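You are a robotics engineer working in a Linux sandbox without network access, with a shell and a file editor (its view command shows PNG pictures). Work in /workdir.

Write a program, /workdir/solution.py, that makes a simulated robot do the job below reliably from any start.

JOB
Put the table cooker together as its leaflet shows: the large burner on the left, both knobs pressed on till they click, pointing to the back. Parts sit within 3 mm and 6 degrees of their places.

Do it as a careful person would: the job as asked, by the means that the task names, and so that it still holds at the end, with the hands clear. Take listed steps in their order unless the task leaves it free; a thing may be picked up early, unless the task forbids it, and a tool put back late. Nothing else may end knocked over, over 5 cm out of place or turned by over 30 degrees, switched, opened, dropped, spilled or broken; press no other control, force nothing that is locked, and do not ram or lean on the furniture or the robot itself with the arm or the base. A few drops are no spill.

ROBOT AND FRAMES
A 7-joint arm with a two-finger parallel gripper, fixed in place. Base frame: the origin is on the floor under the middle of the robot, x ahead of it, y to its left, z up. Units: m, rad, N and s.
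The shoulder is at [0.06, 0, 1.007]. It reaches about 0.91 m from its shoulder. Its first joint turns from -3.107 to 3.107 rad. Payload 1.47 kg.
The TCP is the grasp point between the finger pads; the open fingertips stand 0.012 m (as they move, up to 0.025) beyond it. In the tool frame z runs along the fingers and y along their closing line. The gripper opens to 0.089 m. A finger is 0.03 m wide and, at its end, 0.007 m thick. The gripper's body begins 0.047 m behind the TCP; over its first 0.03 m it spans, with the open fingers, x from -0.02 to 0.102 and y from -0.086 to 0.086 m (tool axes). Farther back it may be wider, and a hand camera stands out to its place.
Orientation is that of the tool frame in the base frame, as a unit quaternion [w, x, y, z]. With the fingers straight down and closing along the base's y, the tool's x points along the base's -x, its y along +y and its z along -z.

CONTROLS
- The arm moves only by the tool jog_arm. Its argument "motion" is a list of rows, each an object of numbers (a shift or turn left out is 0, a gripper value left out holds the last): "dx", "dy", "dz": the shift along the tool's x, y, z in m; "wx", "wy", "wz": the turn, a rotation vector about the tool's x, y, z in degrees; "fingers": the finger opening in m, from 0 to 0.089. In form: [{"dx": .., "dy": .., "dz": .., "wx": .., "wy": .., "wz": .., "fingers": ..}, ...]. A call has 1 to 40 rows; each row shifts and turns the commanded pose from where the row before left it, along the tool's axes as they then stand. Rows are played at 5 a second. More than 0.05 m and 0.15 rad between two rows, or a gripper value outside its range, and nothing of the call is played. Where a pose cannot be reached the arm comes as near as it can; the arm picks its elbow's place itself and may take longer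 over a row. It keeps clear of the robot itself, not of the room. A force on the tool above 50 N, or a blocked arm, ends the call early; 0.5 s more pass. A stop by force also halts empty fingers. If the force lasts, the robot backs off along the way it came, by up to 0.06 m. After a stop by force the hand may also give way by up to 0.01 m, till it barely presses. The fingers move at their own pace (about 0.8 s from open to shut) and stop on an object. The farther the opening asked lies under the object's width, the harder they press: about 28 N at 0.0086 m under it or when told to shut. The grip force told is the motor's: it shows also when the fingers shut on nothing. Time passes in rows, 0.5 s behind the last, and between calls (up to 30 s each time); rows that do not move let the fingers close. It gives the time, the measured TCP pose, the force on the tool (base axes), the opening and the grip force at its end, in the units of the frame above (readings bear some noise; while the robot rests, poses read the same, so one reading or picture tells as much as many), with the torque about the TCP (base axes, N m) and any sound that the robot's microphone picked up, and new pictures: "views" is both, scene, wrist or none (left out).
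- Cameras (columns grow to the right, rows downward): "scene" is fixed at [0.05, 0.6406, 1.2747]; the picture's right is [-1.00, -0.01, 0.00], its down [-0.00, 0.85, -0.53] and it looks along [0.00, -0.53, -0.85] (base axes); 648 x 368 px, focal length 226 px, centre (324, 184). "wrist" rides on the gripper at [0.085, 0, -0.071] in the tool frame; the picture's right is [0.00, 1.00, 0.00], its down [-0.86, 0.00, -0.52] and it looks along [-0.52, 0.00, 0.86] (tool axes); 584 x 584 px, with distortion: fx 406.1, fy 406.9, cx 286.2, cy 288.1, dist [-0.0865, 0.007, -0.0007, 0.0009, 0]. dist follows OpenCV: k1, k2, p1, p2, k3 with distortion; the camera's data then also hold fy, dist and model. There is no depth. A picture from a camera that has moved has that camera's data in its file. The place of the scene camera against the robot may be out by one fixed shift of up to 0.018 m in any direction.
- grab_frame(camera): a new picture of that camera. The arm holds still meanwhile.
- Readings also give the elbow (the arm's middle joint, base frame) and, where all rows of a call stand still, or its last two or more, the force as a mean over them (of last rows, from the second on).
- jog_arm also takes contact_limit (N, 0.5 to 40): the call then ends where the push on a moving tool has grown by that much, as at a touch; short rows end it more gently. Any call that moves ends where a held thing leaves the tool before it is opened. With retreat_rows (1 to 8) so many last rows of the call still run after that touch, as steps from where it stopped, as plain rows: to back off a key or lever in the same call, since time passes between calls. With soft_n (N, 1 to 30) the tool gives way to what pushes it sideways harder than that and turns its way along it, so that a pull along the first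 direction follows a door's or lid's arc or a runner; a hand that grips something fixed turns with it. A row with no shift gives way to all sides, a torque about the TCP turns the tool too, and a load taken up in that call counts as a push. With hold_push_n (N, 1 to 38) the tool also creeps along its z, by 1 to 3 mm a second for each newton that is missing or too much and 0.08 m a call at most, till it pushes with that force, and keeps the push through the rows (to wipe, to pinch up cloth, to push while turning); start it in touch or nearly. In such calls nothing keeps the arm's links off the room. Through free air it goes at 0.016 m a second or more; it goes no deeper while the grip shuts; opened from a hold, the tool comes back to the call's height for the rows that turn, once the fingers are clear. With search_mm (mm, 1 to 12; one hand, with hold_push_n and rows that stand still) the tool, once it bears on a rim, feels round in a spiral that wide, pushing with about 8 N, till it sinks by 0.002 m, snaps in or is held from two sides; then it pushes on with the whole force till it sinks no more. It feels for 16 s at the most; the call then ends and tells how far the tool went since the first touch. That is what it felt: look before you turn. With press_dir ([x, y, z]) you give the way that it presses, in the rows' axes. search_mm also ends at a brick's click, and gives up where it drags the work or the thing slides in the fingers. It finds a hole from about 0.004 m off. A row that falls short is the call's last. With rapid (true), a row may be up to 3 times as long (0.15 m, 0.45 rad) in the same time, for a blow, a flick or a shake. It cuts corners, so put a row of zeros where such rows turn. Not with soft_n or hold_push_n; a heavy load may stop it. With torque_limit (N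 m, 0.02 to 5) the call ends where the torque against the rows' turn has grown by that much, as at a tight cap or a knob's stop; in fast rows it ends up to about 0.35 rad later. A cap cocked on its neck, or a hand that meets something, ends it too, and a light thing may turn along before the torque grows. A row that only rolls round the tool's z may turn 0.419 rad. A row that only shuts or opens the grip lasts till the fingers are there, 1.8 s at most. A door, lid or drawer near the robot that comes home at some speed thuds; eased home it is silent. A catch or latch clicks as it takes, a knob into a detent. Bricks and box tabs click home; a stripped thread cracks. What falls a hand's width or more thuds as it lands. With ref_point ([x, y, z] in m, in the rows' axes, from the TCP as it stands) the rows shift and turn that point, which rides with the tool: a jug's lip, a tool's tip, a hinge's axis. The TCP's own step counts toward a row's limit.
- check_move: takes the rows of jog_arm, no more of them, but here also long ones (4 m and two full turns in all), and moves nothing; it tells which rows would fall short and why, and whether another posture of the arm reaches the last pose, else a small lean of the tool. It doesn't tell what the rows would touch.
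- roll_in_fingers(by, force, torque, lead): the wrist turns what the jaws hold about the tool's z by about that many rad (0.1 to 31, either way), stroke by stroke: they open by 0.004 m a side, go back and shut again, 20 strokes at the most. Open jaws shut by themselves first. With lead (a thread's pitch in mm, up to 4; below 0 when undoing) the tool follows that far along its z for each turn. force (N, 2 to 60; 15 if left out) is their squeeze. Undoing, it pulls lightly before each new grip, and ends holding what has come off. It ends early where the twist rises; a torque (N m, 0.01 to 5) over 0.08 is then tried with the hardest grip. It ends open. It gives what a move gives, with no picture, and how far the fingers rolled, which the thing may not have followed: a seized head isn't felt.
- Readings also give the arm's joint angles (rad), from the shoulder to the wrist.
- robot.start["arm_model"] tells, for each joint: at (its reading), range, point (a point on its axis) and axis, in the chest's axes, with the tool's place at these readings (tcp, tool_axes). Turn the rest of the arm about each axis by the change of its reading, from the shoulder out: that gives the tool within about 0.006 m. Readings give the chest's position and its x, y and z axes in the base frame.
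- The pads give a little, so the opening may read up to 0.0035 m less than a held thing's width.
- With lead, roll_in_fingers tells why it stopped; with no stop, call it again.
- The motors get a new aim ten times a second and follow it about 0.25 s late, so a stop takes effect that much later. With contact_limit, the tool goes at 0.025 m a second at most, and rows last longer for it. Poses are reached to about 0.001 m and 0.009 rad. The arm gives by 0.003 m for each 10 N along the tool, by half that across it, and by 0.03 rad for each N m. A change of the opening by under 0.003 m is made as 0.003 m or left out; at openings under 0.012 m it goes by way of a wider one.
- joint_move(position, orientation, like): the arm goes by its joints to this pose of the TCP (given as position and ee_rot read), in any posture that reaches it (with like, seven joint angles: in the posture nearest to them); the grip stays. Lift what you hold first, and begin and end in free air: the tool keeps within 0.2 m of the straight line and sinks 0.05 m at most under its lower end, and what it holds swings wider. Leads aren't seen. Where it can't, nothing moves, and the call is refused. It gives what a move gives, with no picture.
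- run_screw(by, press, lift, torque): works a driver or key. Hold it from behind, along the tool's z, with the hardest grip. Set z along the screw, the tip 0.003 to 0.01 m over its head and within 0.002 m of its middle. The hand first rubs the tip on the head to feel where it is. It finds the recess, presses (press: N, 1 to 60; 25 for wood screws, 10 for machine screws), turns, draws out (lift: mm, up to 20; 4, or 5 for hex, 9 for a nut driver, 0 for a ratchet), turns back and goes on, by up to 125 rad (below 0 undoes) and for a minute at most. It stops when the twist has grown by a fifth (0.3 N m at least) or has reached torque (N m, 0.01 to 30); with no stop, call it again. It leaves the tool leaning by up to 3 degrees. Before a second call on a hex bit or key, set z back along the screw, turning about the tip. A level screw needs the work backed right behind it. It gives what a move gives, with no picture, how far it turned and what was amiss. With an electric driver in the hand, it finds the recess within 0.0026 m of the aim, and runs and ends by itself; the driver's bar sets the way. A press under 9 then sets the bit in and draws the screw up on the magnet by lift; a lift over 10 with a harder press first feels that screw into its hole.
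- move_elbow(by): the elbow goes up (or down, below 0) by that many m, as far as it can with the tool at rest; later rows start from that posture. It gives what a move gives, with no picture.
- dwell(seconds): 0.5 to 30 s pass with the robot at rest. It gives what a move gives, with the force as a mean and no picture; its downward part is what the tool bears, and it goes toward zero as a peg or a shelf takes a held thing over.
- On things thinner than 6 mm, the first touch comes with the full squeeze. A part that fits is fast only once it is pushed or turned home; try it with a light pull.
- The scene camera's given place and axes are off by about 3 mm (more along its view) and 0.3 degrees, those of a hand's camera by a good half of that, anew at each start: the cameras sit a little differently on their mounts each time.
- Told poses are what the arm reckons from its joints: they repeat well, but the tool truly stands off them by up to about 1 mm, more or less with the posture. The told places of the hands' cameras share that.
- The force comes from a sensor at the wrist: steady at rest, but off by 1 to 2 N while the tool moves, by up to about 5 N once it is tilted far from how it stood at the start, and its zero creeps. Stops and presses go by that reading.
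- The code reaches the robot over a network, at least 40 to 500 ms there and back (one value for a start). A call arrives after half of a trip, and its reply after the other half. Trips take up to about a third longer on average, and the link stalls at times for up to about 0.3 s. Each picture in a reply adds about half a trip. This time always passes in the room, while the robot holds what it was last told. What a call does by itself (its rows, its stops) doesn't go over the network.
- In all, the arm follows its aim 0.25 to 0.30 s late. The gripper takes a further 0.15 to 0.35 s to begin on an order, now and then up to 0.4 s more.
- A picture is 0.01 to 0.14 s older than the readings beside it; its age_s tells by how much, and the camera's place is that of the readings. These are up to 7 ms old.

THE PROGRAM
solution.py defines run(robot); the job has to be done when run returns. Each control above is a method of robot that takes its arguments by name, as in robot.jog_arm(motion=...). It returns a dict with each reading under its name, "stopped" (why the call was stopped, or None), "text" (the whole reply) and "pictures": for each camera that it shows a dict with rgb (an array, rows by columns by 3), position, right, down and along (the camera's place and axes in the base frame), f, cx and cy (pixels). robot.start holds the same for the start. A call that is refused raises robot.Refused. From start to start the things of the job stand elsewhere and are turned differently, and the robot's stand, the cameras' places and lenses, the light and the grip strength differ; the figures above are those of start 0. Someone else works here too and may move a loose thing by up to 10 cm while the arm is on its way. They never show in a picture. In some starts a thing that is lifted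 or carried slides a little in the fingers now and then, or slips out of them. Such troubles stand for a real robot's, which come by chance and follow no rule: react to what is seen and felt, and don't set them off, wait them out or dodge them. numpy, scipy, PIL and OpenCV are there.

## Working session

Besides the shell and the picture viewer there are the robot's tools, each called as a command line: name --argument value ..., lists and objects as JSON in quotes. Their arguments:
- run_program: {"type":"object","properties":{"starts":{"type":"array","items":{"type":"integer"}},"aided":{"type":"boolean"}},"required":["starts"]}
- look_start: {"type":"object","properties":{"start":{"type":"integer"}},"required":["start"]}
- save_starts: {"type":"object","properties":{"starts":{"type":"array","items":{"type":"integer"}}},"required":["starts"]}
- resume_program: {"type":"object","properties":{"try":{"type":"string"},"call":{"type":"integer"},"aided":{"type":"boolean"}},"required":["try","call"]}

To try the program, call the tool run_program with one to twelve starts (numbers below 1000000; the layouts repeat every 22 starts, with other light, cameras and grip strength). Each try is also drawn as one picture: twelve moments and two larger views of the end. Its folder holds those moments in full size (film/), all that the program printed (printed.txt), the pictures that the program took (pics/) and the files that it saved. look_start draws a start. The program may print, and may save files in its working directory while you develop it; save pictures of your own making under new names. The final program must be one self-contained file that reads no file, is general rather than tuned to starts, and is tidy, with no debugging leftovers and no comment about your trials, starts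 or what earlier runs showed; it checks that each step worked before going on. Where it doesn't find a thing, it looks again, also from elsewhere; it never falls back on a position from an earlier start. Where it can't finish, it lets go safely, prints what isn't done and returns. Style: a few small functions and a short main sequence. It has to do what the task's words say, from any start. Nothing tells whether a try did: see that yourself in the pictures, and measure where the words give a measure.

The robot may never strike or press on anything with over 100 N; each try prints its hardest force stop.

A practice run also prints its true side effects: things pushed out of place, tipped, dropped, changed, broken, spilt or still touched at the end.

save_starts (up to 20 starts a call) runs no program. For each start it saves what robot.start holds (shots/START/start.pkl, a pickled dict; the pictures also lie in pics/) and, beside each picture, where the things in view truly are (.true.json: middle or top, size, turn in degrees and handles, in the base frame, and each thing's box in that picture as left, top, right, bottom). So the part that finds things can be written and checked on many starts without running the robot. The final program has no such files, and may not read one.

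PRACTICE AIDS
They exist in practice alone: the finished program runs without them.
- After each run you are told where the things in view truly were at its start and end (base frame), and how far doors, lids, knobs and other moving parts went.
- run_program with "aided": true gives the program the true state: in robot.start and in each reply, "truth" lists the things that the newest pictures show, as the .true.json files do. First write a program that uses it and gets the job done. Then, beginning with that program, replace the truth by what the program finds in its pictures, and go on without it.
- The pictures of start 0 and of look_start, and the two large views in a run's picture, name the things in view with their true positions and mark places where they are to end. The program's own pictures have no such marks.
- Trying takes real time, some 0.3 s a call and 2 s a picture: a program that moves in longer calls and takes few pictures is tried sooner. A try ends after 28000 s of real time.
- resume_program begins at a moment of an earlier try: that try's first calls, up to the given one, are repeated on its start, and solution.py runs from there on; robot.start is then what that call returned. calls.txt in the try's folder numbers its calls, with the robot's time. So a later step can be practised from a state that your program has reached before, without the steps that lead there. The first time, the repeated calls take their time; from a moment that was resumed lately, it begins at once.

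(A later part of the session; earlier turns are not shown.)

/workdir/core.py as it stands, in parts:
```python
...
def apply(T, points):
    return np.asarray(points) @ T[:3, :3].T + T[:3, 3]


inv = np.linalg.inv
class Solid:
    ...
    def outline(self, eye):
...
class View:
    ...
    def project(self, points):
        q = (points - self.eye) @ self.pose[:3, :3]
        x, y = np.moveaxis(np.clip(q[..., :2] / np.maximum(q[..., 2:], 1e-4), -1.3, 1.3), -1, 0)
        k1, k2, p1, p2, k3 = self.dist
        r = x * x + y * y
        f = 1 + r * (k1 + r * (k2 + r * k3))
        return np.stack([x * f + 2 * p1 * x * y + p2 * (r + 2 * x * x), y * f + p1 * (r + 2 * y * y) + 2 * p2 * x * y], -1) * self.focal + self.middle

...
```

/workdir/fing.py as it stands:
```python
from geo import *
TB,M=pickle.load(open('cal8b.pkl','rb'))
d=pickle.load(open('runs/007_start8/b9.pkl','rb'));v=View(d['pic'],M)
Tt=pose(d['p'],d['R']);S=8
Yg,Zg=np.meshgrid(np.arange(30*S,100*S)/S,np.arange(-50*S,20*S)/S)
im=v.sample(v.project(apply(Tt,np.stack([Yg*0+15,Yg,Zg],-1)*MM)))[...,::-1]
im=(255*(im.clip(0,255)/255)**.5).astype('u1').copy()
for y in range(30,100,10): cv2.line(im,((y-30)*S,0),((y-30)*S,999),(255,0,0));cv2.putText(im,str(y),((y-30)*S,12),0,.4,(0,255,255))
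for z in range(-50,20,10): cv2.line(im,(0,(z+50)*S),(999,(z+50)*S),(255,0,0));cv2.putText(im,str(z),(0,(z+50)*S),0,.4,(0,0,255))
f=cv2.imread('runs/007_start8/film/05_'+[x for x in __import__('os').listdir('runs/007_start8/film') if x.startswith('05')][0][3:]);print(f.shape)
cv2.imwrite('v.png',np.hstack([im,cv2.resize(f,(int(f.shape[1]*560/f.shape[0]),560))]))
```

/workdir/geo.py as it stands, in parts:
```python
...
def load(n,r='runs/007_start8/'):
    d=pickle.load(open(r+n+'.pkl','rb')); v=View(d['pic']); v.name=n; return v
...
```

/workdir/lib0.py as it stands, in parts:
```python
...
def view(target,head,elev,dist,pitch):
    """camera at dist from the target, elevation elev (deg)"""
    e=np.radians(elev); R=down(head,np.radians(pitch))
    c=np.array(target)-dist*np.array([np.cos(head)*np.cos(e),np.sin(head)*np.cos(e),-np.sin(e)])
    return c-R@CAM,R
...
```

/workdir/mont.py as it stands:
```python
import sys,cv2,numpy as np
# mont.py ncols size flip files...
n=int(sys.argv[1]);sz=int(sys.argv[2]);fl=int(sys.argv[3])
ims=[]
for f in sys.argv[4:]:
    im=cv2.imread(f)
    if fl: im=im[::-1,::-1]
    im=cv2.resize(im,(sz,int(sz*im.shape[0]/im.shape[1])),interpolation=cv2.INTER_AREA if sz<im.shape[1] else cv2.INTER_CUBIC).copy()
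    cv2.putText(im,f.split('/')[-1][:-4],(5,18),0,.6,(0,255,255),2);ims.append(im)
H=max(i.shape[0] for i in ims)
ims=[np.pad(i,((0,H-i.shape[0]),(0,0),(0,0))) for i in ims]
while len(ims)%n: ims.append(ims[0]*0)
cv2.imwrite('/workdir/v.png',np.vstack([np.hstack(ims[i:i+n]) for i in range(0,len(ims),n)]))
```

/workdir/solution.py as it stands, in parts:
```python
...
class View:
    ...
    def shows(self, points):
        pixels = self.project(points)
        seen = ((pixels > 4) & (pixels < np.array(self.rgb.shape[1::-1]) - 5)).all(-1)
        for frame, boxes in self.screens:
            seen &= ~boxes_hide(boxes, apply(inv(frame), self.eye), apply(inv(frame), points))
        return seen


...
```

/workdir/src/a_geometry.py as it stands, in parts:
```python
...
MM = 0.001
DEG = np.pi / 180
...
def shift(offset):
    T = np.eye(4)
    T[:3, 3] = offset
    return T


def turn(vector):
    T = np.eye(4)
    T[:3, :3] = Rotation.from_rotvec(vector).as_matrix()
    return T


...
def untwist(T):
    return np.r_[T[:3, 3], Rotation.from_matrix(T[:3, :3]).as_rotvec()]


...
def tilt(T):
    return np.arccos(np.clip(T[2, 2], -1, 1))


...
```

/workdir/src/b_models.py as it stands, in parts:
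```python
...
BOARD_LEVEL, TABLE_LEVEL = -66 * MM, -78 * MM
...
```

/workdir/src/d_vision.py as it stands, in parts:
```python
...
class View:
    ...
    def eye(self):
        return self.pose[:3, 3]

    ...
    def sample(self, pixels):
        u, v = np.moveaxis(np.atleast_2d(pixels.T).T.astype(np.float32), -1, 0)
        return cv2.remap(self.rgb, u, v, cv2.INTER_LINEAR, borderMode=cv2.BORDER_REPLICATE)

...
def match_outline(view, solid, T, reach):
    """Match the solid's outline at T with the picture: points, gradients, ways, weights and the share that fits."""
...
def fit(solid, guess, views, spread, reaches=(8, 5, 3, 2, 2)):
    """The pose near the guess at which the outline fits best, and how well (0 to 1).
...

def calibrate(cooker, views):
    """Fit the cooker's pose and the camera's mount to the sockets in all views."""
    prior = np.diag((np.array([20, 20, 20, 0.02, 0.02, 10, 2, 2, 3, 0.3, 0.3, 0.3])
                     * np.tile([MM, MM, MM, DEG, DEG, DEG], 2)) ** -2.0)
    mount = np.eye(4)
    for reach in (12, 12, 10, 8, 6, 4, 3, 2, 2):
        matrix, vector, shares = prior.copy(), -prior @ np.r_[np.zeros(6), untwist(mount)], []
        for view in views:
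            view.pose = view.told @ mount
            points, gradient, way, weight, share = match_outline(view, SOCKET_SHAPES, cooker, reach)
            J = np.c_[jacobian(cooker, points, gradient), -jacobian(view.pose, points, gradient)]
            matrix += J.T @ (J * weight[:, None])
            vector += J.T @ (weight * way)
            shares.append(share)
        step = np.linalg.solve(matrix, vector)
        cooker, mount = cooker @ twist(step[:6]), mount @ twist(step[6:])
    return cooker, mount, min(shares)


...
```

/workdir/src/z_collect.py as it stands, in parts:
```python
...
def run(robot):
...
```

```bash
cd /workdir && python - <<'E'
import pickle,glob,numpy as np
L=pickle.load(open('runs/009_start11/log.pkl','rb'))
for l in L['log']:
    if isinstance(l['tag'],dict) and l['tag']['tilt']: print(l['tag'])
for s in range(0,22,3):
    st=pickle.load(open(f'shots/{s}/start.pkl','rb'))
    print(s,st['chest position'],st['arm_model'][0] if isinstance(st['arm_model'],list) else {k:(v if k!='joints' else v[1]) for k,v in st['arm_model'].items()} if s==0 else '')
print(st.keys()); print(st['arm_model'])
E
python - <<'E'
import glob,subprocess
fs=[]
for s in (11,18,20,21):
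    a=sorted(glob.glob(f'/workdir/runs/009_start{s}/pics/*wrist.png'));fs+=a[9:13]
subprocess.run(['python','/workdir/mont.py','4','480','0']+fs)
E
```

```text
{'name': 'pan support', 'centre': [0.357, 0.677, 0.775], 'size': [0.146, 0.146, 0.058], 'yaw': 115.0, 'tilt': 7, 'foot_top_z': [0.737, 0.813]}
{'name': 'pan support', 'centre': [0.357, 0.677, 0.775], 'size': [0.146, 0.146, 0.058], 'yaw': 115.0, 'tilt': 7, 'foot_top_z': [0.737, 0.813]}
{'name': 'knob bezel', 'centre': [0.345, 0.262, 0.752], 'size': [0.042, 0.042, 0.008], 'yaw': 134.0, 'tilt': 23, 'foot_top_z': [0.739, 0.765]}
{'name': 'knob bezel', 'centre': [0.345, 0.262, 0.752], 'size': [0.042, 0.042, 0.008], 'yaw': 134.0, 'tilt': 23, 'foot_top_z': [0.739, 0.765]}
{'name': 'gas knob', 'centre': [0.397, 0.192, 0.759], 'size': [0.034, 0.034, 0.026], 'yaw': 137.0, 'tilt': 28, 'foot_top_z': [0.738, 0.78]}
{'name': 'gas knob', 'centre': [0.397, 0.192, 0.759], 'size': [0.034, 0.034, 0.026], 'yaw': 137.0, 'tilt': 28, 'foot_top_z': [0.738, 0.78]}
{'name': 'small burner base', 'centre': [0.852, -0.116, 0.76], 'size': [0.044, 0.044, 0.041], 'yaw': 108.0, 'tilt': 125, 'foot_top_z': [0.726, 0.793]}
{'name': 'small burner base', 'centre': [0.852, -0.116, 0.76], 'size': [0.044, 0.044, 0.041], 'yaw': 108.0, 'tilt': 125, 'foot_top_z': [0.726, 0.793]}
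0 [-0.0, -0.0001, 1.0069] {'at': [1.06273, -0.33842, 0.02112, 2.21465, 0.00593, 1.26484, -2.06071], 'range': [[-3.05433, 3.05433], [-2.02458, 2.05949], [-3.05433, 3.05433], [-0.05236, 3.15905], [-3.05433, 3.05433], [-1.65806, 3.10669], [-3.05433, 3.05433]], 'point': [[0.06, 0.0, 0.0], [0.06, 0.0, 0.0], [0.0127, -0.085, 0.2764], [0.0358, -0.0412, 0.2938], [0.2001, 0.2678, 0.2647], [0.2001, 0.2678, 0.2647], [0.236, 0.3349, 0.1677]], 'axis': [[0.0, 0.0, 1.0], [-0.8737, 0.4864, 0.0], [-0.1615, -0.29, 0.9433], [-0.8832, 0.4689, -0.007], [0.449, 0.8414, -0.3008], [-0.8824, 0.4705, -0.0013], [0.0014, -0.0002, -1.0]], 'slides': [False, False, False, False, False, False, False], 'tcp': [0.2362, 0.3348, 0.0179], 'tool_axes': [[-1.0, 0.0, -0.0014], [0.0, 1.0, -0.0002], [0.0014, -0.0002, -1.0]]}
3 [0.0001, -0.0001, 1.007] 
6 [-0.0001, -0.0, 1.0071] 
9 [0.0001, -0.0001, 1.0071] 
12 [-0.0002, -0.0, 1.0071] 
15 [0.0, -0.0, 1.0069] 
18 [0.0, 0.0003, 1.0068] 
21 [-0.0002, 0.0, 1.007] 
dict_keys(['stopped', 'text', 'clock', 'position', 'ee_rot', 'wrist_force', 'torque', 'finger_gap', 'gripper_force', 'joint angles', 'elbow', 'chest position', 'chest axes', 'pictures', 'arm_model'])
{'at': [0.65537, -0.14678, -0.0089, 1.98182, -0.00157, 1.30708, -2.49477], 'range': [[-3.05433, 3.05433], [-2.02458, 2.05949], [-3.05433, 3.05433], [-0.05236, 3.15905], [-3.05433, 3.05433], [-1.65806, 3.10669], [-3.05433, 3.05433]], 'point': [[0.06, 0.0, 0.0], [0.06, 0.0, 0.0], [0.026, -0.0261, 0.2898], [0.0675, 0.0052, 0.2975], [0.3475, 0.2165, 0.2829], [0.3475, 0.2165, 0.2829], [0.4081, 0.2623, 0.1859]], 'axis': [[0.0, 0.0, 1.0], [-0.6094, 0.7928, 0.0], [-0.116, -0.0892, 0.9892], [-0.6024, 0.7982, 0.0013], [0.7703, 0.5818, -0.2611], [-0.6027, 0.798, -0.0002], [-0.0002, -0.0004, -1.0]], 'slides': [False, False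, False, False, False, False, False], 'tcp': [0.4081, 0.2622, 0.0361], 'tool_axes': [[-1.0, 0.0, 0.0002], [0.0, 1.0, -0.0004], [-0.0002, -0.0004, -1.0]]}
```

View /workdir/v.png

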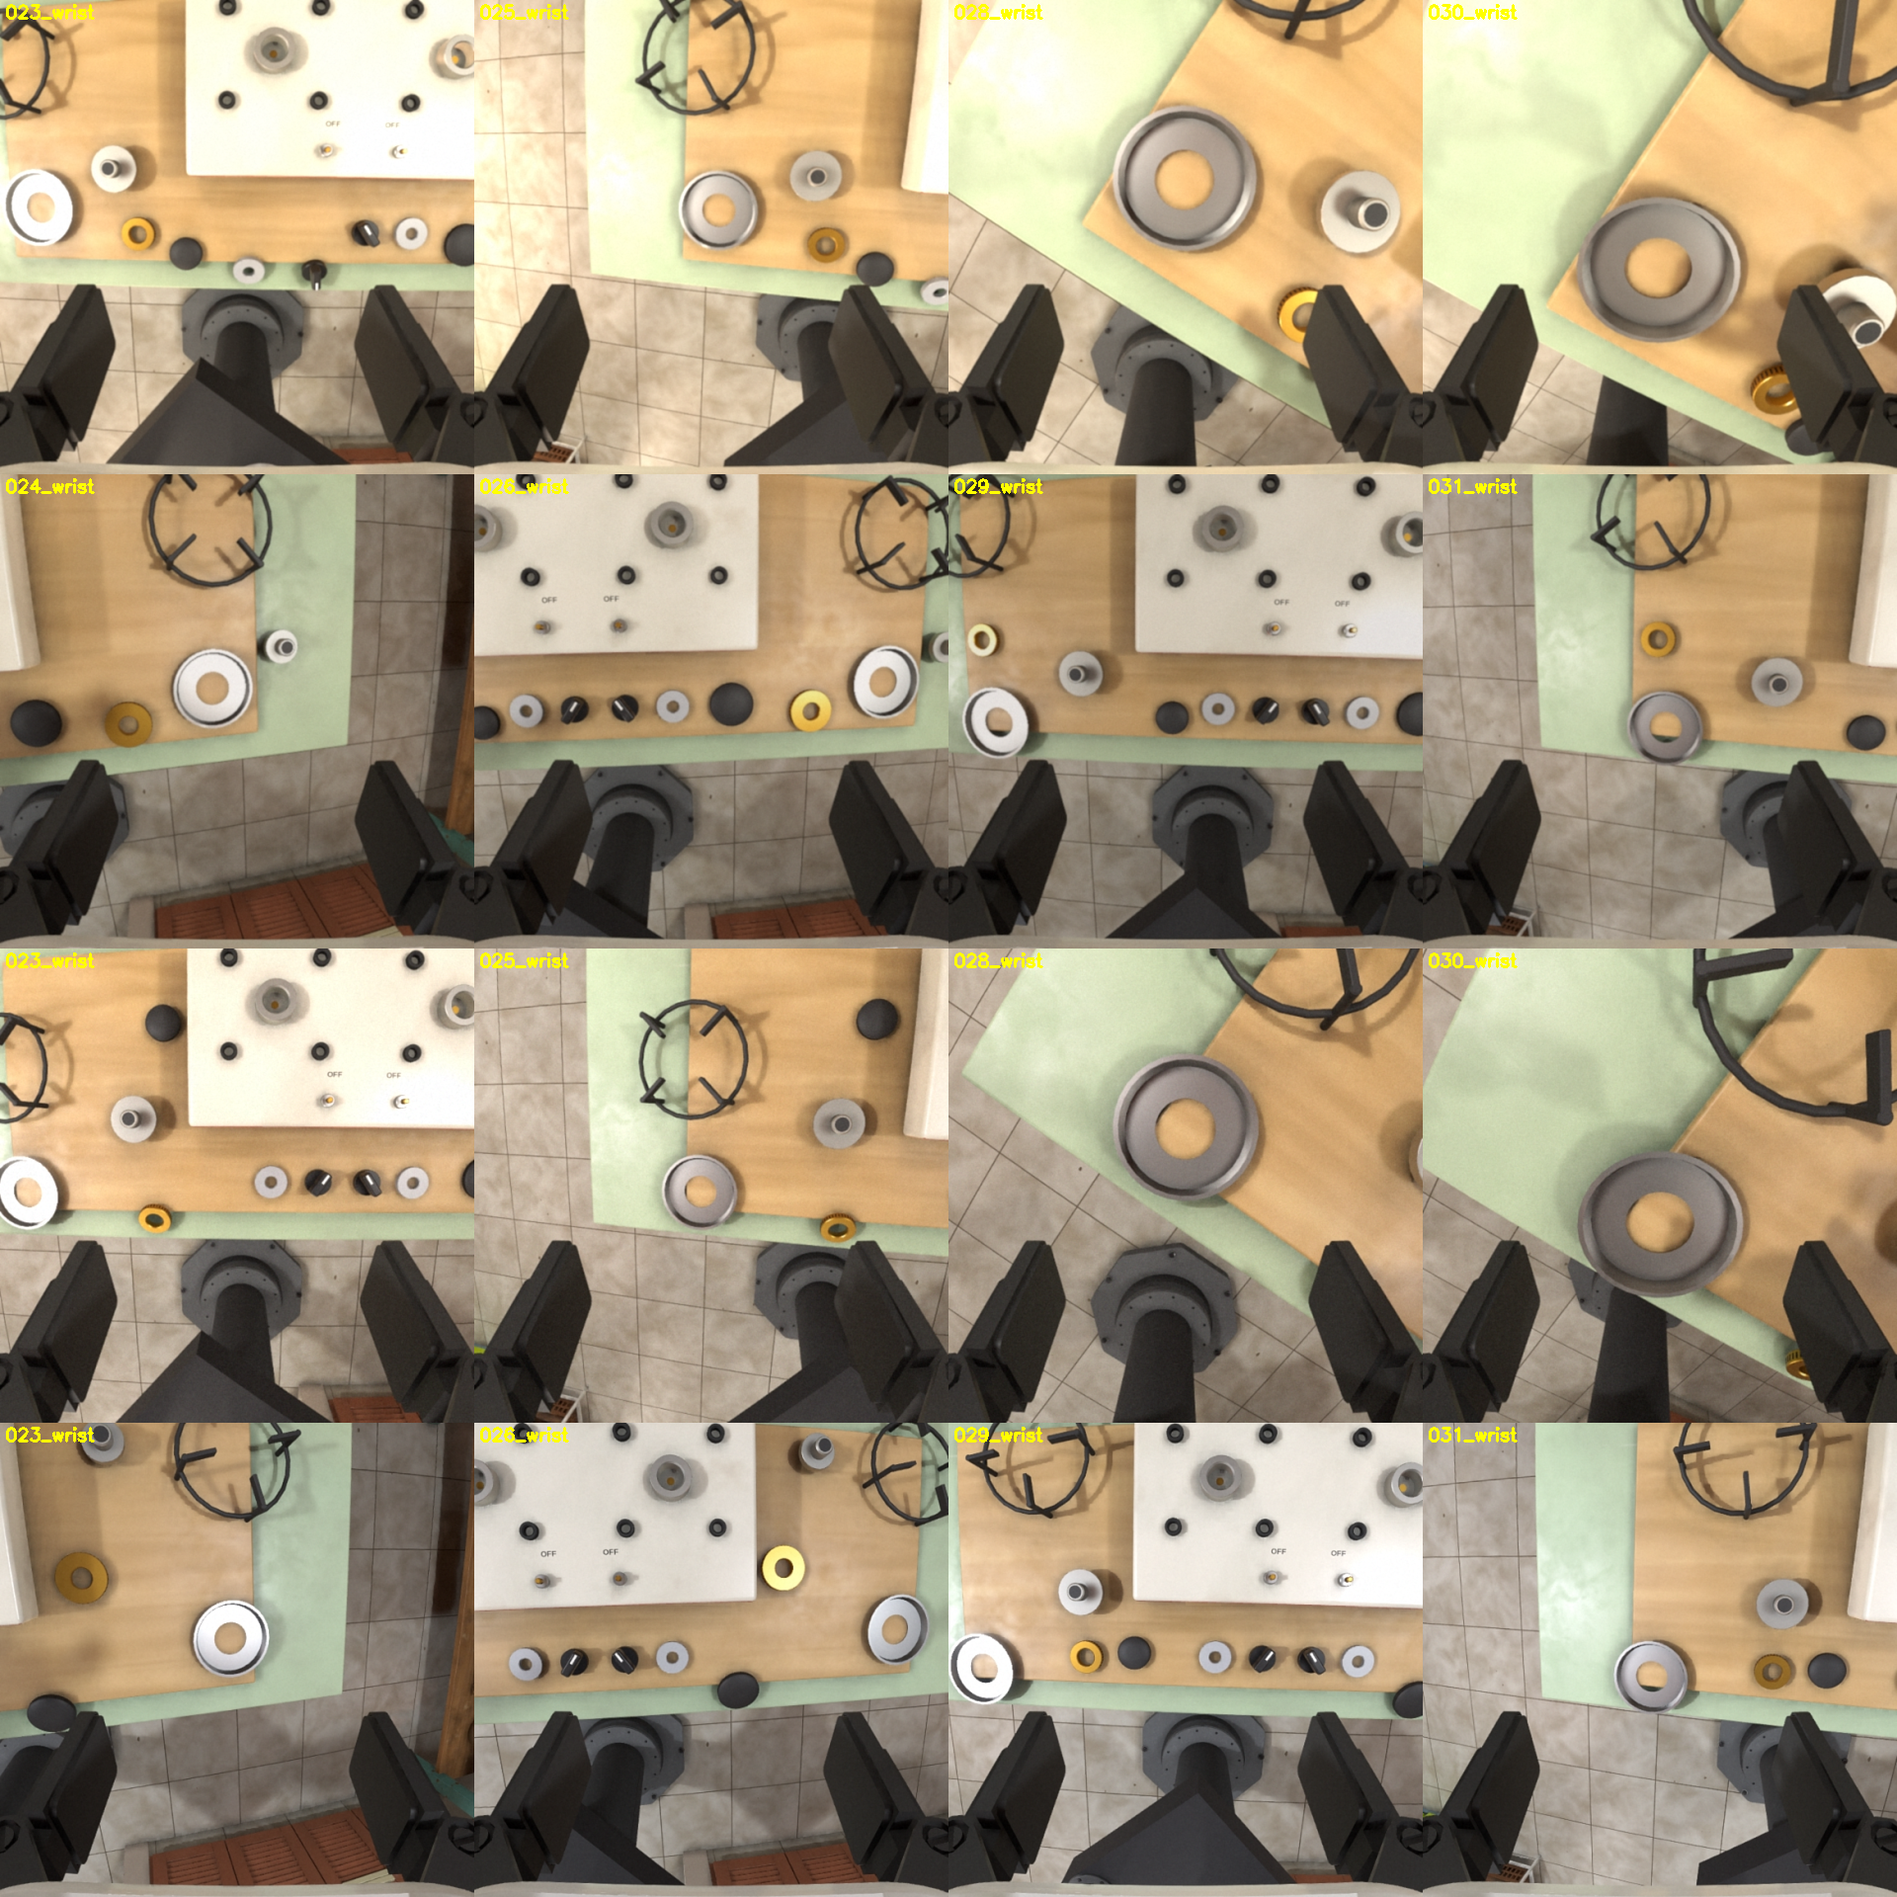

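```bash
cd /workdir && cat > build.sh <<'E'
#!/bin/sh
# build.sh [main file]
cd /workdir && cat src/[a-y]_*.py ${1:+dev/$1} > solution.py
E
chmod +x build.sh; mkdir -p dev; mv src/z_collect.py dev/collect.py; mkdir -p old; mv core.py fing.py geo*.py lib0.py prof.py cal8*.pkl m_*.png old/
cat > dl.py <<'E'
# dev helpers
import glob,pickle,time,cv2,numpy as np
for f in sorted(glob.glob('/workdir/src/[a-y]_*.py')): exec(compile(open(f).read(),f,'exec'),globals())
def logs():
    for f in sorted(glob.glob('/workdir/runs/00[89]_*/log.pkl')):
        L=pickle.load(open(f,'rb')); L['start']=int(f.split('start')[1].split('/')[0])
        for l in L['log']: l['view']=View(l['pic'],L['mount'],l['tool'],l['opening'])
        L['survey']=[l['view'] for l in L['log'] if l['tag']=='survey']
        c=[l for l in L['log'] if isinstance(l['tag'],dict)]
        L['close']=[(a['tag'],[a['view'],b['view']]) for a,b in zip(c[::2],c[1::2])]
        yield L
def crop(view,items,size=240,span=None,label=''):
    solid,T=items[0]
    c=view.project(apply(T,solid.centre)); 
    half=span or max(1.25*np.abs(view.project(apply(T,solid.skin))-c).max(),12)
    k=size/2/half
    M=np.array([[k,0,size/2-k*c[0]],[0,k,size/2-k*c[1]]])
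    im=cv2.warpAffine(view.rgb.clip(0,255).astype(np.uint8)[...,::-1].copy(),M,(size,size),flags=cv2.INTER_CUBIC)
    for solid,T in items:
        p,t,s=solid.outline(apply(inv(T),view.eye)); P=apply(T,p); ok=view.shows(P)
        for q,sil in zip(view.project(P[ok]),s[ok]):
            u=(M@[*q,1]); cv2.circle(im,(int(u[0]*8),int(u[1]*8)),7,(0,0,255) if sil else (255,200,0),-1,cv2.LINE_AA,3)
    cv2.putText(im,label,(3,13),0,.42,(0,0,0),3);cv2.putText(im,label,(3,13),0,.42,(0,255,255),1)
    return im
def sheet(ims,n,name='/workdir/v.png'):
    ims=list(ims)
    while len(ims)%n: ims.append(ims[0]*0)
    cv2.imwrite(name,np.vstack([np.hstack(ims[i:i+n]) for i in range(0,len(ims),n)]))
E
cat > t1.py <<'E'
from dl import *
S={}
for L in logs():
    for t,v in L['close']: S[t['name']]=t['size']
print(S)
M={
'drip dish':Solid([(22,46,0,3,.3),(47.2,50.4,9,12.4,.8)]),
'large burner base':Solid([(0,12.5,0,14,.5),(0,28.7,14,24.4,.5),(0,11,24.4,41,1.5)]),
'small burner base':Solid([(0,12.5,0,14,.5),(0,21.7,14,24.4,.5),(0,11,24.4,41,1.5)]),
'large flame ring':Solid([(12,28.9,0,10,.3)]),'small flame ring':Solid([(12,21.9,0,10,.3)]),
'large burner cap':Solid([(0,29,0,8,1)]),'small burner cap':Solid([(0,22,0,8,1)]),
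'knob bezel':Solid([(8,20.8,0,8,.3)]),
'gas knob':Solid([(0,17,0,9,.8)],[(-5.5,5.5,-16.5,16.5,5,26,2),(-1.2,1.2,3,14,25.9,26.1,.1)]),
}
E
python t1.py
```

```text
{'drip dish': [0.101, 0.101, 0.013], 'pan support': [0.146, 0.146, 0.058], 'small flame ring': [0.044, 0.042, 0.01], 'large burner base': [0.058, 0.058, 0.041], 'small burner cap': [0.044, 0.043, 0.012], 'knob bezel': [0.042, 0.042, 0.008], 'gas knob': [0.034, 0.034, 0.026], 'large burner cap': [0.058, 0.057, 0.012], 'small burner base': [0.044, 0.044, 0.041], 'large flame ring': [0.058, 0.055, 0.01]}
```

```bash
cd /workdir && cat > t1.py <<'E'
from dl import *
def burner_base(r): return Solid([(0,12.5,0,14,.5),(0,r,14,24.4,.5),(0,11,24.4,41,1.5)])
M={
'drip dish':Solid([(22,46,0,3,.3),(47.2,50.4,9,12.6,.8)]),
'large burner base':burner_base(28.7),'small burner base':burner_base(21.7),
'large flame ring':Solid([(12,28.9,0,10,.3)]),'small flame ring':Solid([(12,21.9,0,10,.3)]),
'large burner cap':Solid([(0,29,0,8,1)]),'small burner cap':Solid([(0,22,0,8,1)]),
'knob bezel':Solid([(8,20.8,0,8,.3)]),
'gas knob':Solid([(0,17,0,9,.8)],[(-5.5,5.5,-16.5,16.5,5,26,2),(-1.2,1.2,3,14,25.9,26.1,.1)]),
'pan support':Solid([(65,71,21.5,27.5,3)]+[(0,3.5,0,58,.5,x*48.08,y*48.08) for x in(-1,1) for y in(-1,1)]),
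}
M['pan support']=Solid([(65,71,21.5,27.5,3)]+[(0,3.5,0,58,.5,68*x,68*y) for x,y in((1,0),(0,1),(-1,0),(0,-1))],
   [(*sorted((32*s,70*s)),-2.5,2.5,48,58,1) for s in(-1,1)]+[(-2.5,2.5,*sorted((32*s,70*s)),48,58,1) for s in(-1,1)])
def truth_fit(t,views):
    S=M[t['name']]; best=(None,-1)
    yaw=t['yaw']*DEG+(np.pi/4 if 'support' in t['name'] else 0)
    for d in (np.arange(0,360,30) if t['tilt'] else [0]):
        R=turn(t['tilt']*DEG*np.array([np.cos(d*DEG),np.sin(d*DEG),0]))@turn(Z*yaw)
        G=shift(t['centre'])@R@shift([0,0,-t['size'][2]/2])
        r=fit(S,G,views,[5,5,5,10,10,10])
        if r[1]>best[1]: best=r
    return best
if __name__=='__main__':
    out={}
    for L in logs():
        for k,(t,v) in enumerate(L['close']):
            T,sh=truth_fit(t,v); out[L['start'],k]=(T,sh)
            e=(apply(T,[0,0,t['size'][2]/2])-t['centre'])/MM
            out[L['start'],k]=(t['name'],T,sh,e,tilt(T)/DEG-t['tilt'])
    pickle.dump(out,open('tf.pkl','wb'))
    for n in M:
        a=np.array([[r[2],*r[3],r[4]] for r in out.values() if r[0]==n])
        print(n,len(a),'share',a[:,0].min().round(2),np.median(a[:,0]).round(2),'err',a[:,1:].mean(0).round(1),a[:,1:].std(0).round(1),np.abs(a[:,1:]).max(0).round(1))
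E
time python t1.py
```

```text
drip dish 20 share 0.5 0.58 err [-0.2 -0.1  0.8  1.2] [0.5 0.6 0.7 0.9] [1.2 1.4 2.5 3.4]
large burner base 10 share 0.63 0.7 err [-0.2 -0.2 -1.7  1.6] [0.4 0.8 0.8 0.6] [1.2 1.5 2.8 2.8]
small burner base 10 share 0.6 0.72 err [-0.4  0.1 -2.2  2.3] [0.5 0.4 1.2 1.2] [1.4 1.2 4.9 4.9]
large flame ring 10 share 0.57 0.62 err [-0.4 -0.1 -1.   1.2] [0.6 0.3 0.7 0.8] [1.7 0.5 1.8 2.5]
small flame ring 10 share 0.66 0.72 err [-0.3 -0.1 -0.5  0.8] [0.6 0.7 1.  1.2] [1.4 1.4 2.1 2. ]
large burner cap 10 share 0.85 0.92 err [-0.3 -0.2 -0.8  0.5] [0.6 0.5 1.  0.3] [1.6 1.  2.3 0.9]
small burner cap 10 share 0.8 0.91 err [-0.1 -0.3 -0.6  1. ] [0.5 0.6 1.1 1. ] [1.1 1.4 2.  2.3]
knob bezel 20 share 0.73 0.84 err [-0.2 -0.1 -0.8  0.9] [0.5 0.5 1.  0.5] [1.1 1.  2.2 2.1]
gas knob 20 share 0.68 0.73 err [-0.2 -0.1 -0.8  2.5] [0.6 0.5 0.9 0.4] [1.2 1.2 2.4 3.6]
pan support 20 share 0.71 0.77 err [-0.  -0.1 -1.8  0.1] [0.5 0.6 1.2 0.1] [0.9 1.5 3.5 0.3]
real	0m13.041s
user	0m12.973s
sys	0m0.264s
```

```bash
cd /workdir && cat > t2.py <<'E'
from t1 import *
out=pickle.load(open('tf.pkl','rb')); ims=[]
for L in logs():
    if L['start'] not in (11,20): continue
    seen=set()
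    for k,(t,v) in enumerate(L['close']):
        if t['name'] in seen or t['name'] in('large burner cap','small burner cap','small flame ring'): continue
        if L['start']==20 and t['name'] in('pan support','large burner base'): continue
        seen.add(t['name'])
        for w in v: ims.append(crop(w,[(M[t['name']],out[L['start'],k][1])],320,label=f"{L['start']} {t['name']} {out[L['start'],k][2]:.2f}"))
sheet(ims,6)
E
python t2.py
```

```text
(no output)
```

View /workdir/v.png

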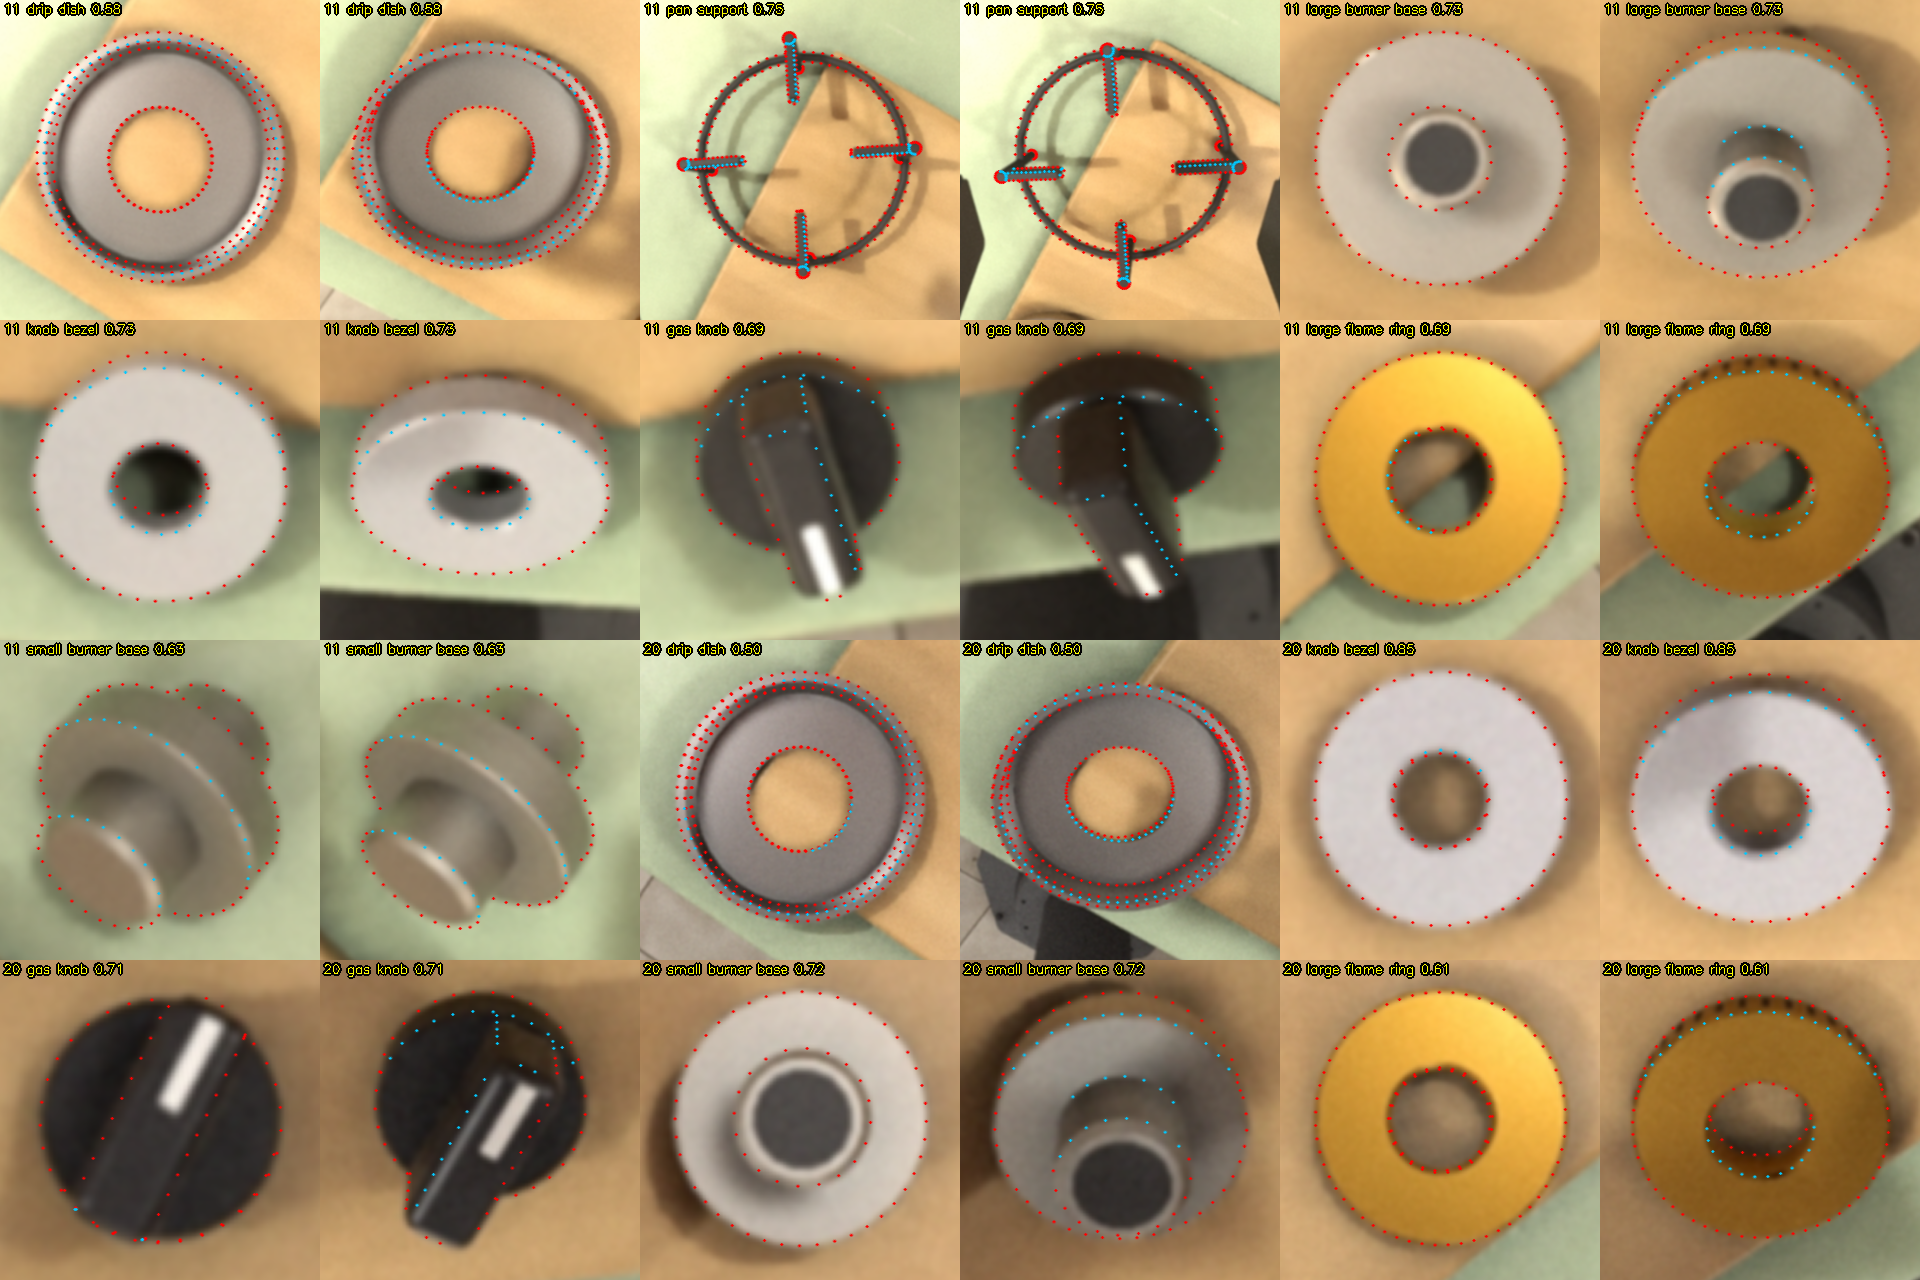

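```bash
cd /workdir && cat > t3.py <<'E'
from t1 import *
out=pickle.load(open('tf.pkl','rb'))
S={k:[] for k in('metal','gold','dark','wood','table','white')}
for L in logs():
    C=L['cooker']
    g=np.stack(np.meshgrid(np.arange(-.44,.44,.01),np.arange(-.22,.08,.01),[BOARD_LEVEL]),-1).reshape(-1,3)
    g=g[(abs(g[:,0])>.25)|(g[:,1]<-.17)]
    def samp(P,views): return np.vstack([v.sample(v.project(P)[v.shows(P)])[:,0] for v in views if v.shows(P).any()])
    wood=samp(apply(C,g),L['survey']); ref=np.median(wood,0)
    cen=np.array([t['centre'] for t,v in L['close']]); rad=np.array([t['size'][0]/2+.012 for t,v in L['close']])
    P=apply(C,g); P=P[(norm(P[:,None,:2]-cen[:,:2],axis=-1)>rad+.01).all(1)]
    S['wood'].append(samp(P,L['survey'])/ref)
    t=np.stack(np.meshgrid(np.r_[-.55:-.48:.01,.48:.55:.01],np.arange(-.22,.08,.01),[TABLE_LEVEL]),-1).reshape(-1,3)
    P=apply(C,t); P=P[(norm(P[:,None,:2]-cen[:,:2],axis=-1)>rad+.01).all(1)]
    tb=samp(P,L['survey']);S['table'].append(tb/ref)
    w=np.stack(np.meshgrid(np.r_[-.02:.02:.004],np.arange(-.08,.07,.005),[0]),-1).reshape(-1,3)
    wh=samp(apply(C,w),L['survey']);S['white'].append(wh/ref)
    print(L['start'],ref.round(),np.median(tb,0).round(),np.median(wh,0).round())
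    for k,(t,v) in enumerate(L['close']):
        s=M[t['name']]; P=apply(out[L['start'],k][1],s.skin-2.5*MM*s.outward)[::3]
        c='gold' if 'ring' in t['name'] else 'dark' if any(w in t['name'] for w in('cap','gas','supp')) else 'metal'
        S[c].append(samp(P,L['survey']+v)/ref)
im=np.full((700,1400,3),255,np.uint8)
for k,col in zip(S,[(160,160,160),(0,200,255),(0,0,0),(0,0,255),(0,180,0),(255,0,0)]):
    a=np.log(np.vstack(S[k])+.02); a=a[np.random.permutation(len(a))[:3500]]
    u=a[:,2]-a[:,1]; w=a[:,1]-a[:,0]; l=a[:,1]
    for x,y,z in zip(u,w,l):
        cv2.circle(im,(int(420+x*400),int(450-y*800)),1,col,-1); cv2.circle(im,(int(1120+x*400),int(150-z*200)),1,col,-1)
for x in np.arange(-1,.7,.2):
    for o in(420,1120): cv2.putText(im,'%.1f'%x,(int(o+x*400)-10,695),0,.4,(0,0,0))
for y in np.arange(-.2,.55,.1): cv2.putText(im,'%.1f'%y,(2,int(450-y*800)),0,.4,(0,0,0))
for y in np.arange(-2.5,.6,.5): cv2.putText(im,'%.1f'%y,(1370,int(150-y*200)),0,.4,(0,0,0))
cv2.imwrite('v.png',im)
E
python t3.py
```

```text
15 [228. 190. 136.] [210. 226. 189.] [255. 255. 243.]
2 [219. 181. 130.] [226. 239. 203.] [250. 242. 222.]
0 [168. 139. 103.] [171. 182. 162.] [212. 202. 192.]
11 [236. 190. 128.] [224. 232. 184.] [254. 254. 235.]
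13 [186. 160. 117.] [178. 197. 168.] [233. 232. 217.]
18 [189. 155. 110.] [190. 199. 164.] [217. 208. 192.]
20 [212. 171. 121.] [206. 213. 175.] [252. 243. 220.]
21 [199. 167. 125.] [186. 202. 177.] [231. 225. 215.]
5 [224. 172. 118.] [218. 212. 169.] [253. 236. 215.]
9 [197. 165. 119.] [220. 235. 199.] [237. 230. 214.]
```

View /workdir/v.png

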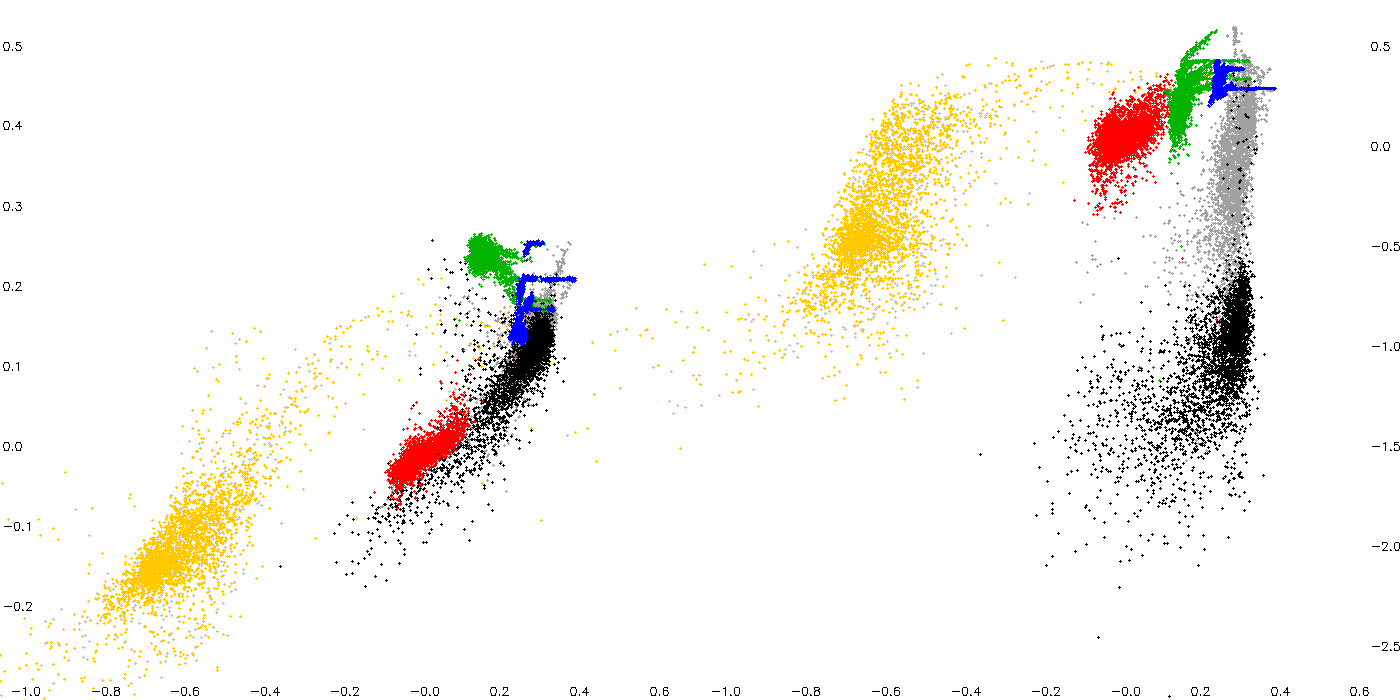

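```bash
cd /workdir && python - <<'E'
import re
s=open('src/d_vision.py').read()
s=s.replace('def calibrate(cooker, views):\n    """Fit the cooker\'s pose and the camera\'s mount to the sockets in all views."""\n    prior = np.diag((np.array([20, 20, 20, 0.02,','def calibrate(cooker, views, height_spread):\n    """Fit the cooker\'s pose and the camera\'s mount to the sockets in all views."""\n    prior = np.diag((np.array([20, 20, height_spread, 0.02,')
open('src/d_vision.py','w').write(s)
s=open('dl.py').read()
s=s.replace("        L['survey']=","        C=L['cooker'].copy(); C[2,3]=.818\n        L['cooker'],L['mount'],L['share']=calibrate(C,[l['view'] for l in L['log'] if l['tag']=='cal'][-5:],.005)\n        for l in L['log']: l['view'].pose=l['view'].told@L['mount']\n        L['survey']=")
open('dl.py','w').write(s)
E
cat > t4.py <<'E'
from dl import *
import sys
out=pickle.load(open('tf.pkl','rb')); LL=list(logs())
for L in LL: print(L['start'],L['cooker'][:3,3].round(4),(untwist(L['mount'])/[MM,MM,MM,DEG,DEG,DEG]).round(2),round(L['share'],2))
def data(name):
    D=[]
    for L in LL:
        for k,(t,v) in enumerate(L['close']):
            if t['name']==name and not t['tilt']:
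                T=out[L['start'],k][1]; yaw=np.arctan2(T[1,0],T[0,0])
                c=apply(T,[0,0,t['size'][2]/2])
                D.append((shift([c[0],c[1],.752 if t['foot_top_z'][0]>.746 else .74])@turn(Z*yaw),v,t))
    return D[:10]
def opt(name,make,p,steps=(.8,.3)):
    D=data(name); p=np.array(p,float)
    def refit(p):
        S=make(*p)
        for i,(T,v,t) in enumerate(D): D[i]=(fit(S,T,v,[3,3,.01,.01,.01,5],(3,2,2))[0],v,t)
    def score(p):
        S=make(*p); return np.mean([match_outline(w,S,T,2)[4] for T,v,t in D for w in v])
    for st in steps:
      for rep in range(2):
        refit(p); b=score(p)
        for i in range(len(p)):
            e=np.eye(len(p))[i]*st; a,c=score(p-e),score(p+e)
            d=np.clip((a-c)/(2*min(a-2*b+c,-1e-4)),-1,1); q=p+d*e; n=score(q)
            if n>b: p,b=q,n
    S=make(*p); E=[]
    for T,v,t in D:
        F,sh=fit(S,T,v,[5,5,5,10,10,10]); E.append([*(F[:3,3]-T[:3,3])/MM,tilt(F)/DEG,*(T[:2,3]-t['centre'][:2])/MM])
    print(name,p.round(1),round(b,3),'free-flat',np.mean(E,0).round(1),np.std(E,0).round(1),flush=True)
base=lambda r,z0,z1,rt,h,f,rd:Solid([(0,12.5,0,z0,.5),(0,r,z0,z1,.5),(0,rt,z1-2,h,f),(0,rd,h-.2,h+.4,.3)])
opt('large burner base',base,[28.7,14,24.4,11,41,1.5,7.8])
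opt('small burner base',base,[21.7,14,24.4,11,41,1.5,7.8])
ring=lambda a,b,h:Solid([(a,b,0,h,.3)])
opt('large flame ring',ring,[12,28.9,10]);opt('small flame ring',ring,[12,21.9,10]);opt('knob bezel',ring,[8,20.8,8])
cap=lambda b,h,f:Solid([(0,b,0,h,f)])
opt('large burner cap',cap,[29,8,1]);opt('small burner cap',cap,[22,8,1])
opt('gas knob',lambda r,z,w,l,h,f,sw,s0,s1:Solid([(0,r,0,z,.8)],[(-w,w,-l,l,5,h,f),(-sw,sw,s0,s1,h-.2,h+.4,.3)]),[17,9,5.5,16.5,26,2,1.5,3.5,16])
opt('drip dish',lambda a,b,z,c,d,z0,z1:Solid([(a,b,0,z,.3),(c,d,z0,z1,.8)]),[22,45,3,47.2,50.4,9,12.6])
opt('pan support',lambda R,w,z,l,f0,f1,t,z0,z1:Solid([(R-w,R+w,z-w,z+w,w)]+[(0,l,0,z1-1,.5,68*x,68*y) for x,y in((1,0),(0,1),(-1,0),(0,-1))],
   [(*sorted((f0*s,f1*s)),-t,t,z0,z1,.5) for s in(-1,1)]+[(-t,t,*sorted((f0*s,f1*s)),z0,z1,.5) for s in(-1,1)]),[68,3,24.5,3.5,32,70,2.5,48,58])
E
time python t4.py
```

```text
15 [0.5714 0.4899 0.818 ] [-1.07  0.54 -1.15 -0.24  0.06 -0.07] 0.91
2 [0.575  0.4676 0.818 ] [-1.78  1.79 -1.03  0.04  0.26 -0.04] 0.89
0 [0.5669 0.4611 0.818 ] [ 0.11  0.14  1.01  0.06 -0.04 -0.  ] 0.88
11 [0.6141 0.3247 0.818 ] [-1.11  0.97  0.34 -0.23 -0.12 -0.07] 0.85
13 [0.5731 0.3279 0.818 ] [-1.89  0.35  2.68 -0.25  0.07 -0.06] 0.86
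18 [0.5872 0.4628 0.818 ] [-2.07 -0.21 -0.45 -0.28 -0.01 -0.14] 0.89
20 [0.6505 0.3551 0.818 ] [-2.16 -1.53  2.7  -0.24 -0.24  0.02] 0.91
21 [0.5082 0.4516 0.818 ] [-0.82 -0.61 -3.34  0.03  0.   -0.06] 0.89
5 [0.6551 0.0636 0.818 ] [ 0.66 -0.63  5.41 -0.02 -0.04  0.11] 0.89
9 [0.473 0.447 0.818] [0.4  0.06 0.45 0.03 0.02 0.29] 0.89
large burner base [28.6 13.1 24.2 11.2 40.3  1.6  7.9] 0.723 free-flat [-0.1 -0.2 -0.1  0.5 -0.1 -0.2] [0.1 0.1 0.2 0.2 0.4 0.6]
small burner base [21.6 12.9 24.2 11.1 40.7  0.7  7.9] 0.778 free-flat [-0.4  0.2 -0.3  0.9 -0.2  0.1] [0.2 0.1 0.4 0.5 0.5 0.4]
large flame ring [12.7 28.6  9.9] 0.711 free-flat [-0.1 -0.  -0.3  0.5 -0.2 -0.2] [0.2 0.1 0.5 0.3 0.5 0.3]
small flame ring [12.2 21.9  9.7] 0.72 free-flat [ 0.1 -0.   0.1  1.  -0.5 -0.3] [0.1 0.1 0.3 0.4 0.6 0.5]
knob bezel [ 8.  20.8  7.4] 0.838 free-flat [-0.  -0.1 -0.1  0.9 -0.2 -0. ] [0.1 0.1 0.4 0.3 0.3 0.3]
large burner cap [29.   7.4  0.7] 0.918 free-flat [-0.1 -0.  -0.2  0.6 -0.3 -0.2] [0.1 0.  0.3 0.3 0.7 0.4]
small burner cap [22.   7.6  0.8] 0.908 free-flat [-0.1 -0.1 -0.2  1.5 -0.1 -0.3] [0.1 0.1 0.2 0.6 0.6 0.5]
gas knob [16.9  8.5  5.3 16.5 25.7  1.6  1.5  2.7 15.9] 0.712 free-flat [ 0.1 -0.2 -0.1  2.2 -0.  -0.1] [0.3 0.1 0.3 0.4 0.5 0.3]
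drip dish [21.8 44.   2.7 47.  50.6 11.2 13.2] 0.779 free-flat [ 0.   0.   0.3  0.2 -0.3 -0.1] [0.  0.1 0.1 0.2 0.3 0.5]
pan support [67.4  2.8 24.6  3.5 33.2 69.2  2.5 46.6 57.8] 0.836 free-flat [-0.  -0.   0.   0.1 -0.1 -0.2] [0.  0.  0.1 0.  0.4 0.5]
real	0m51.284s
user	0m49.243s
sys	0m2.144s
```

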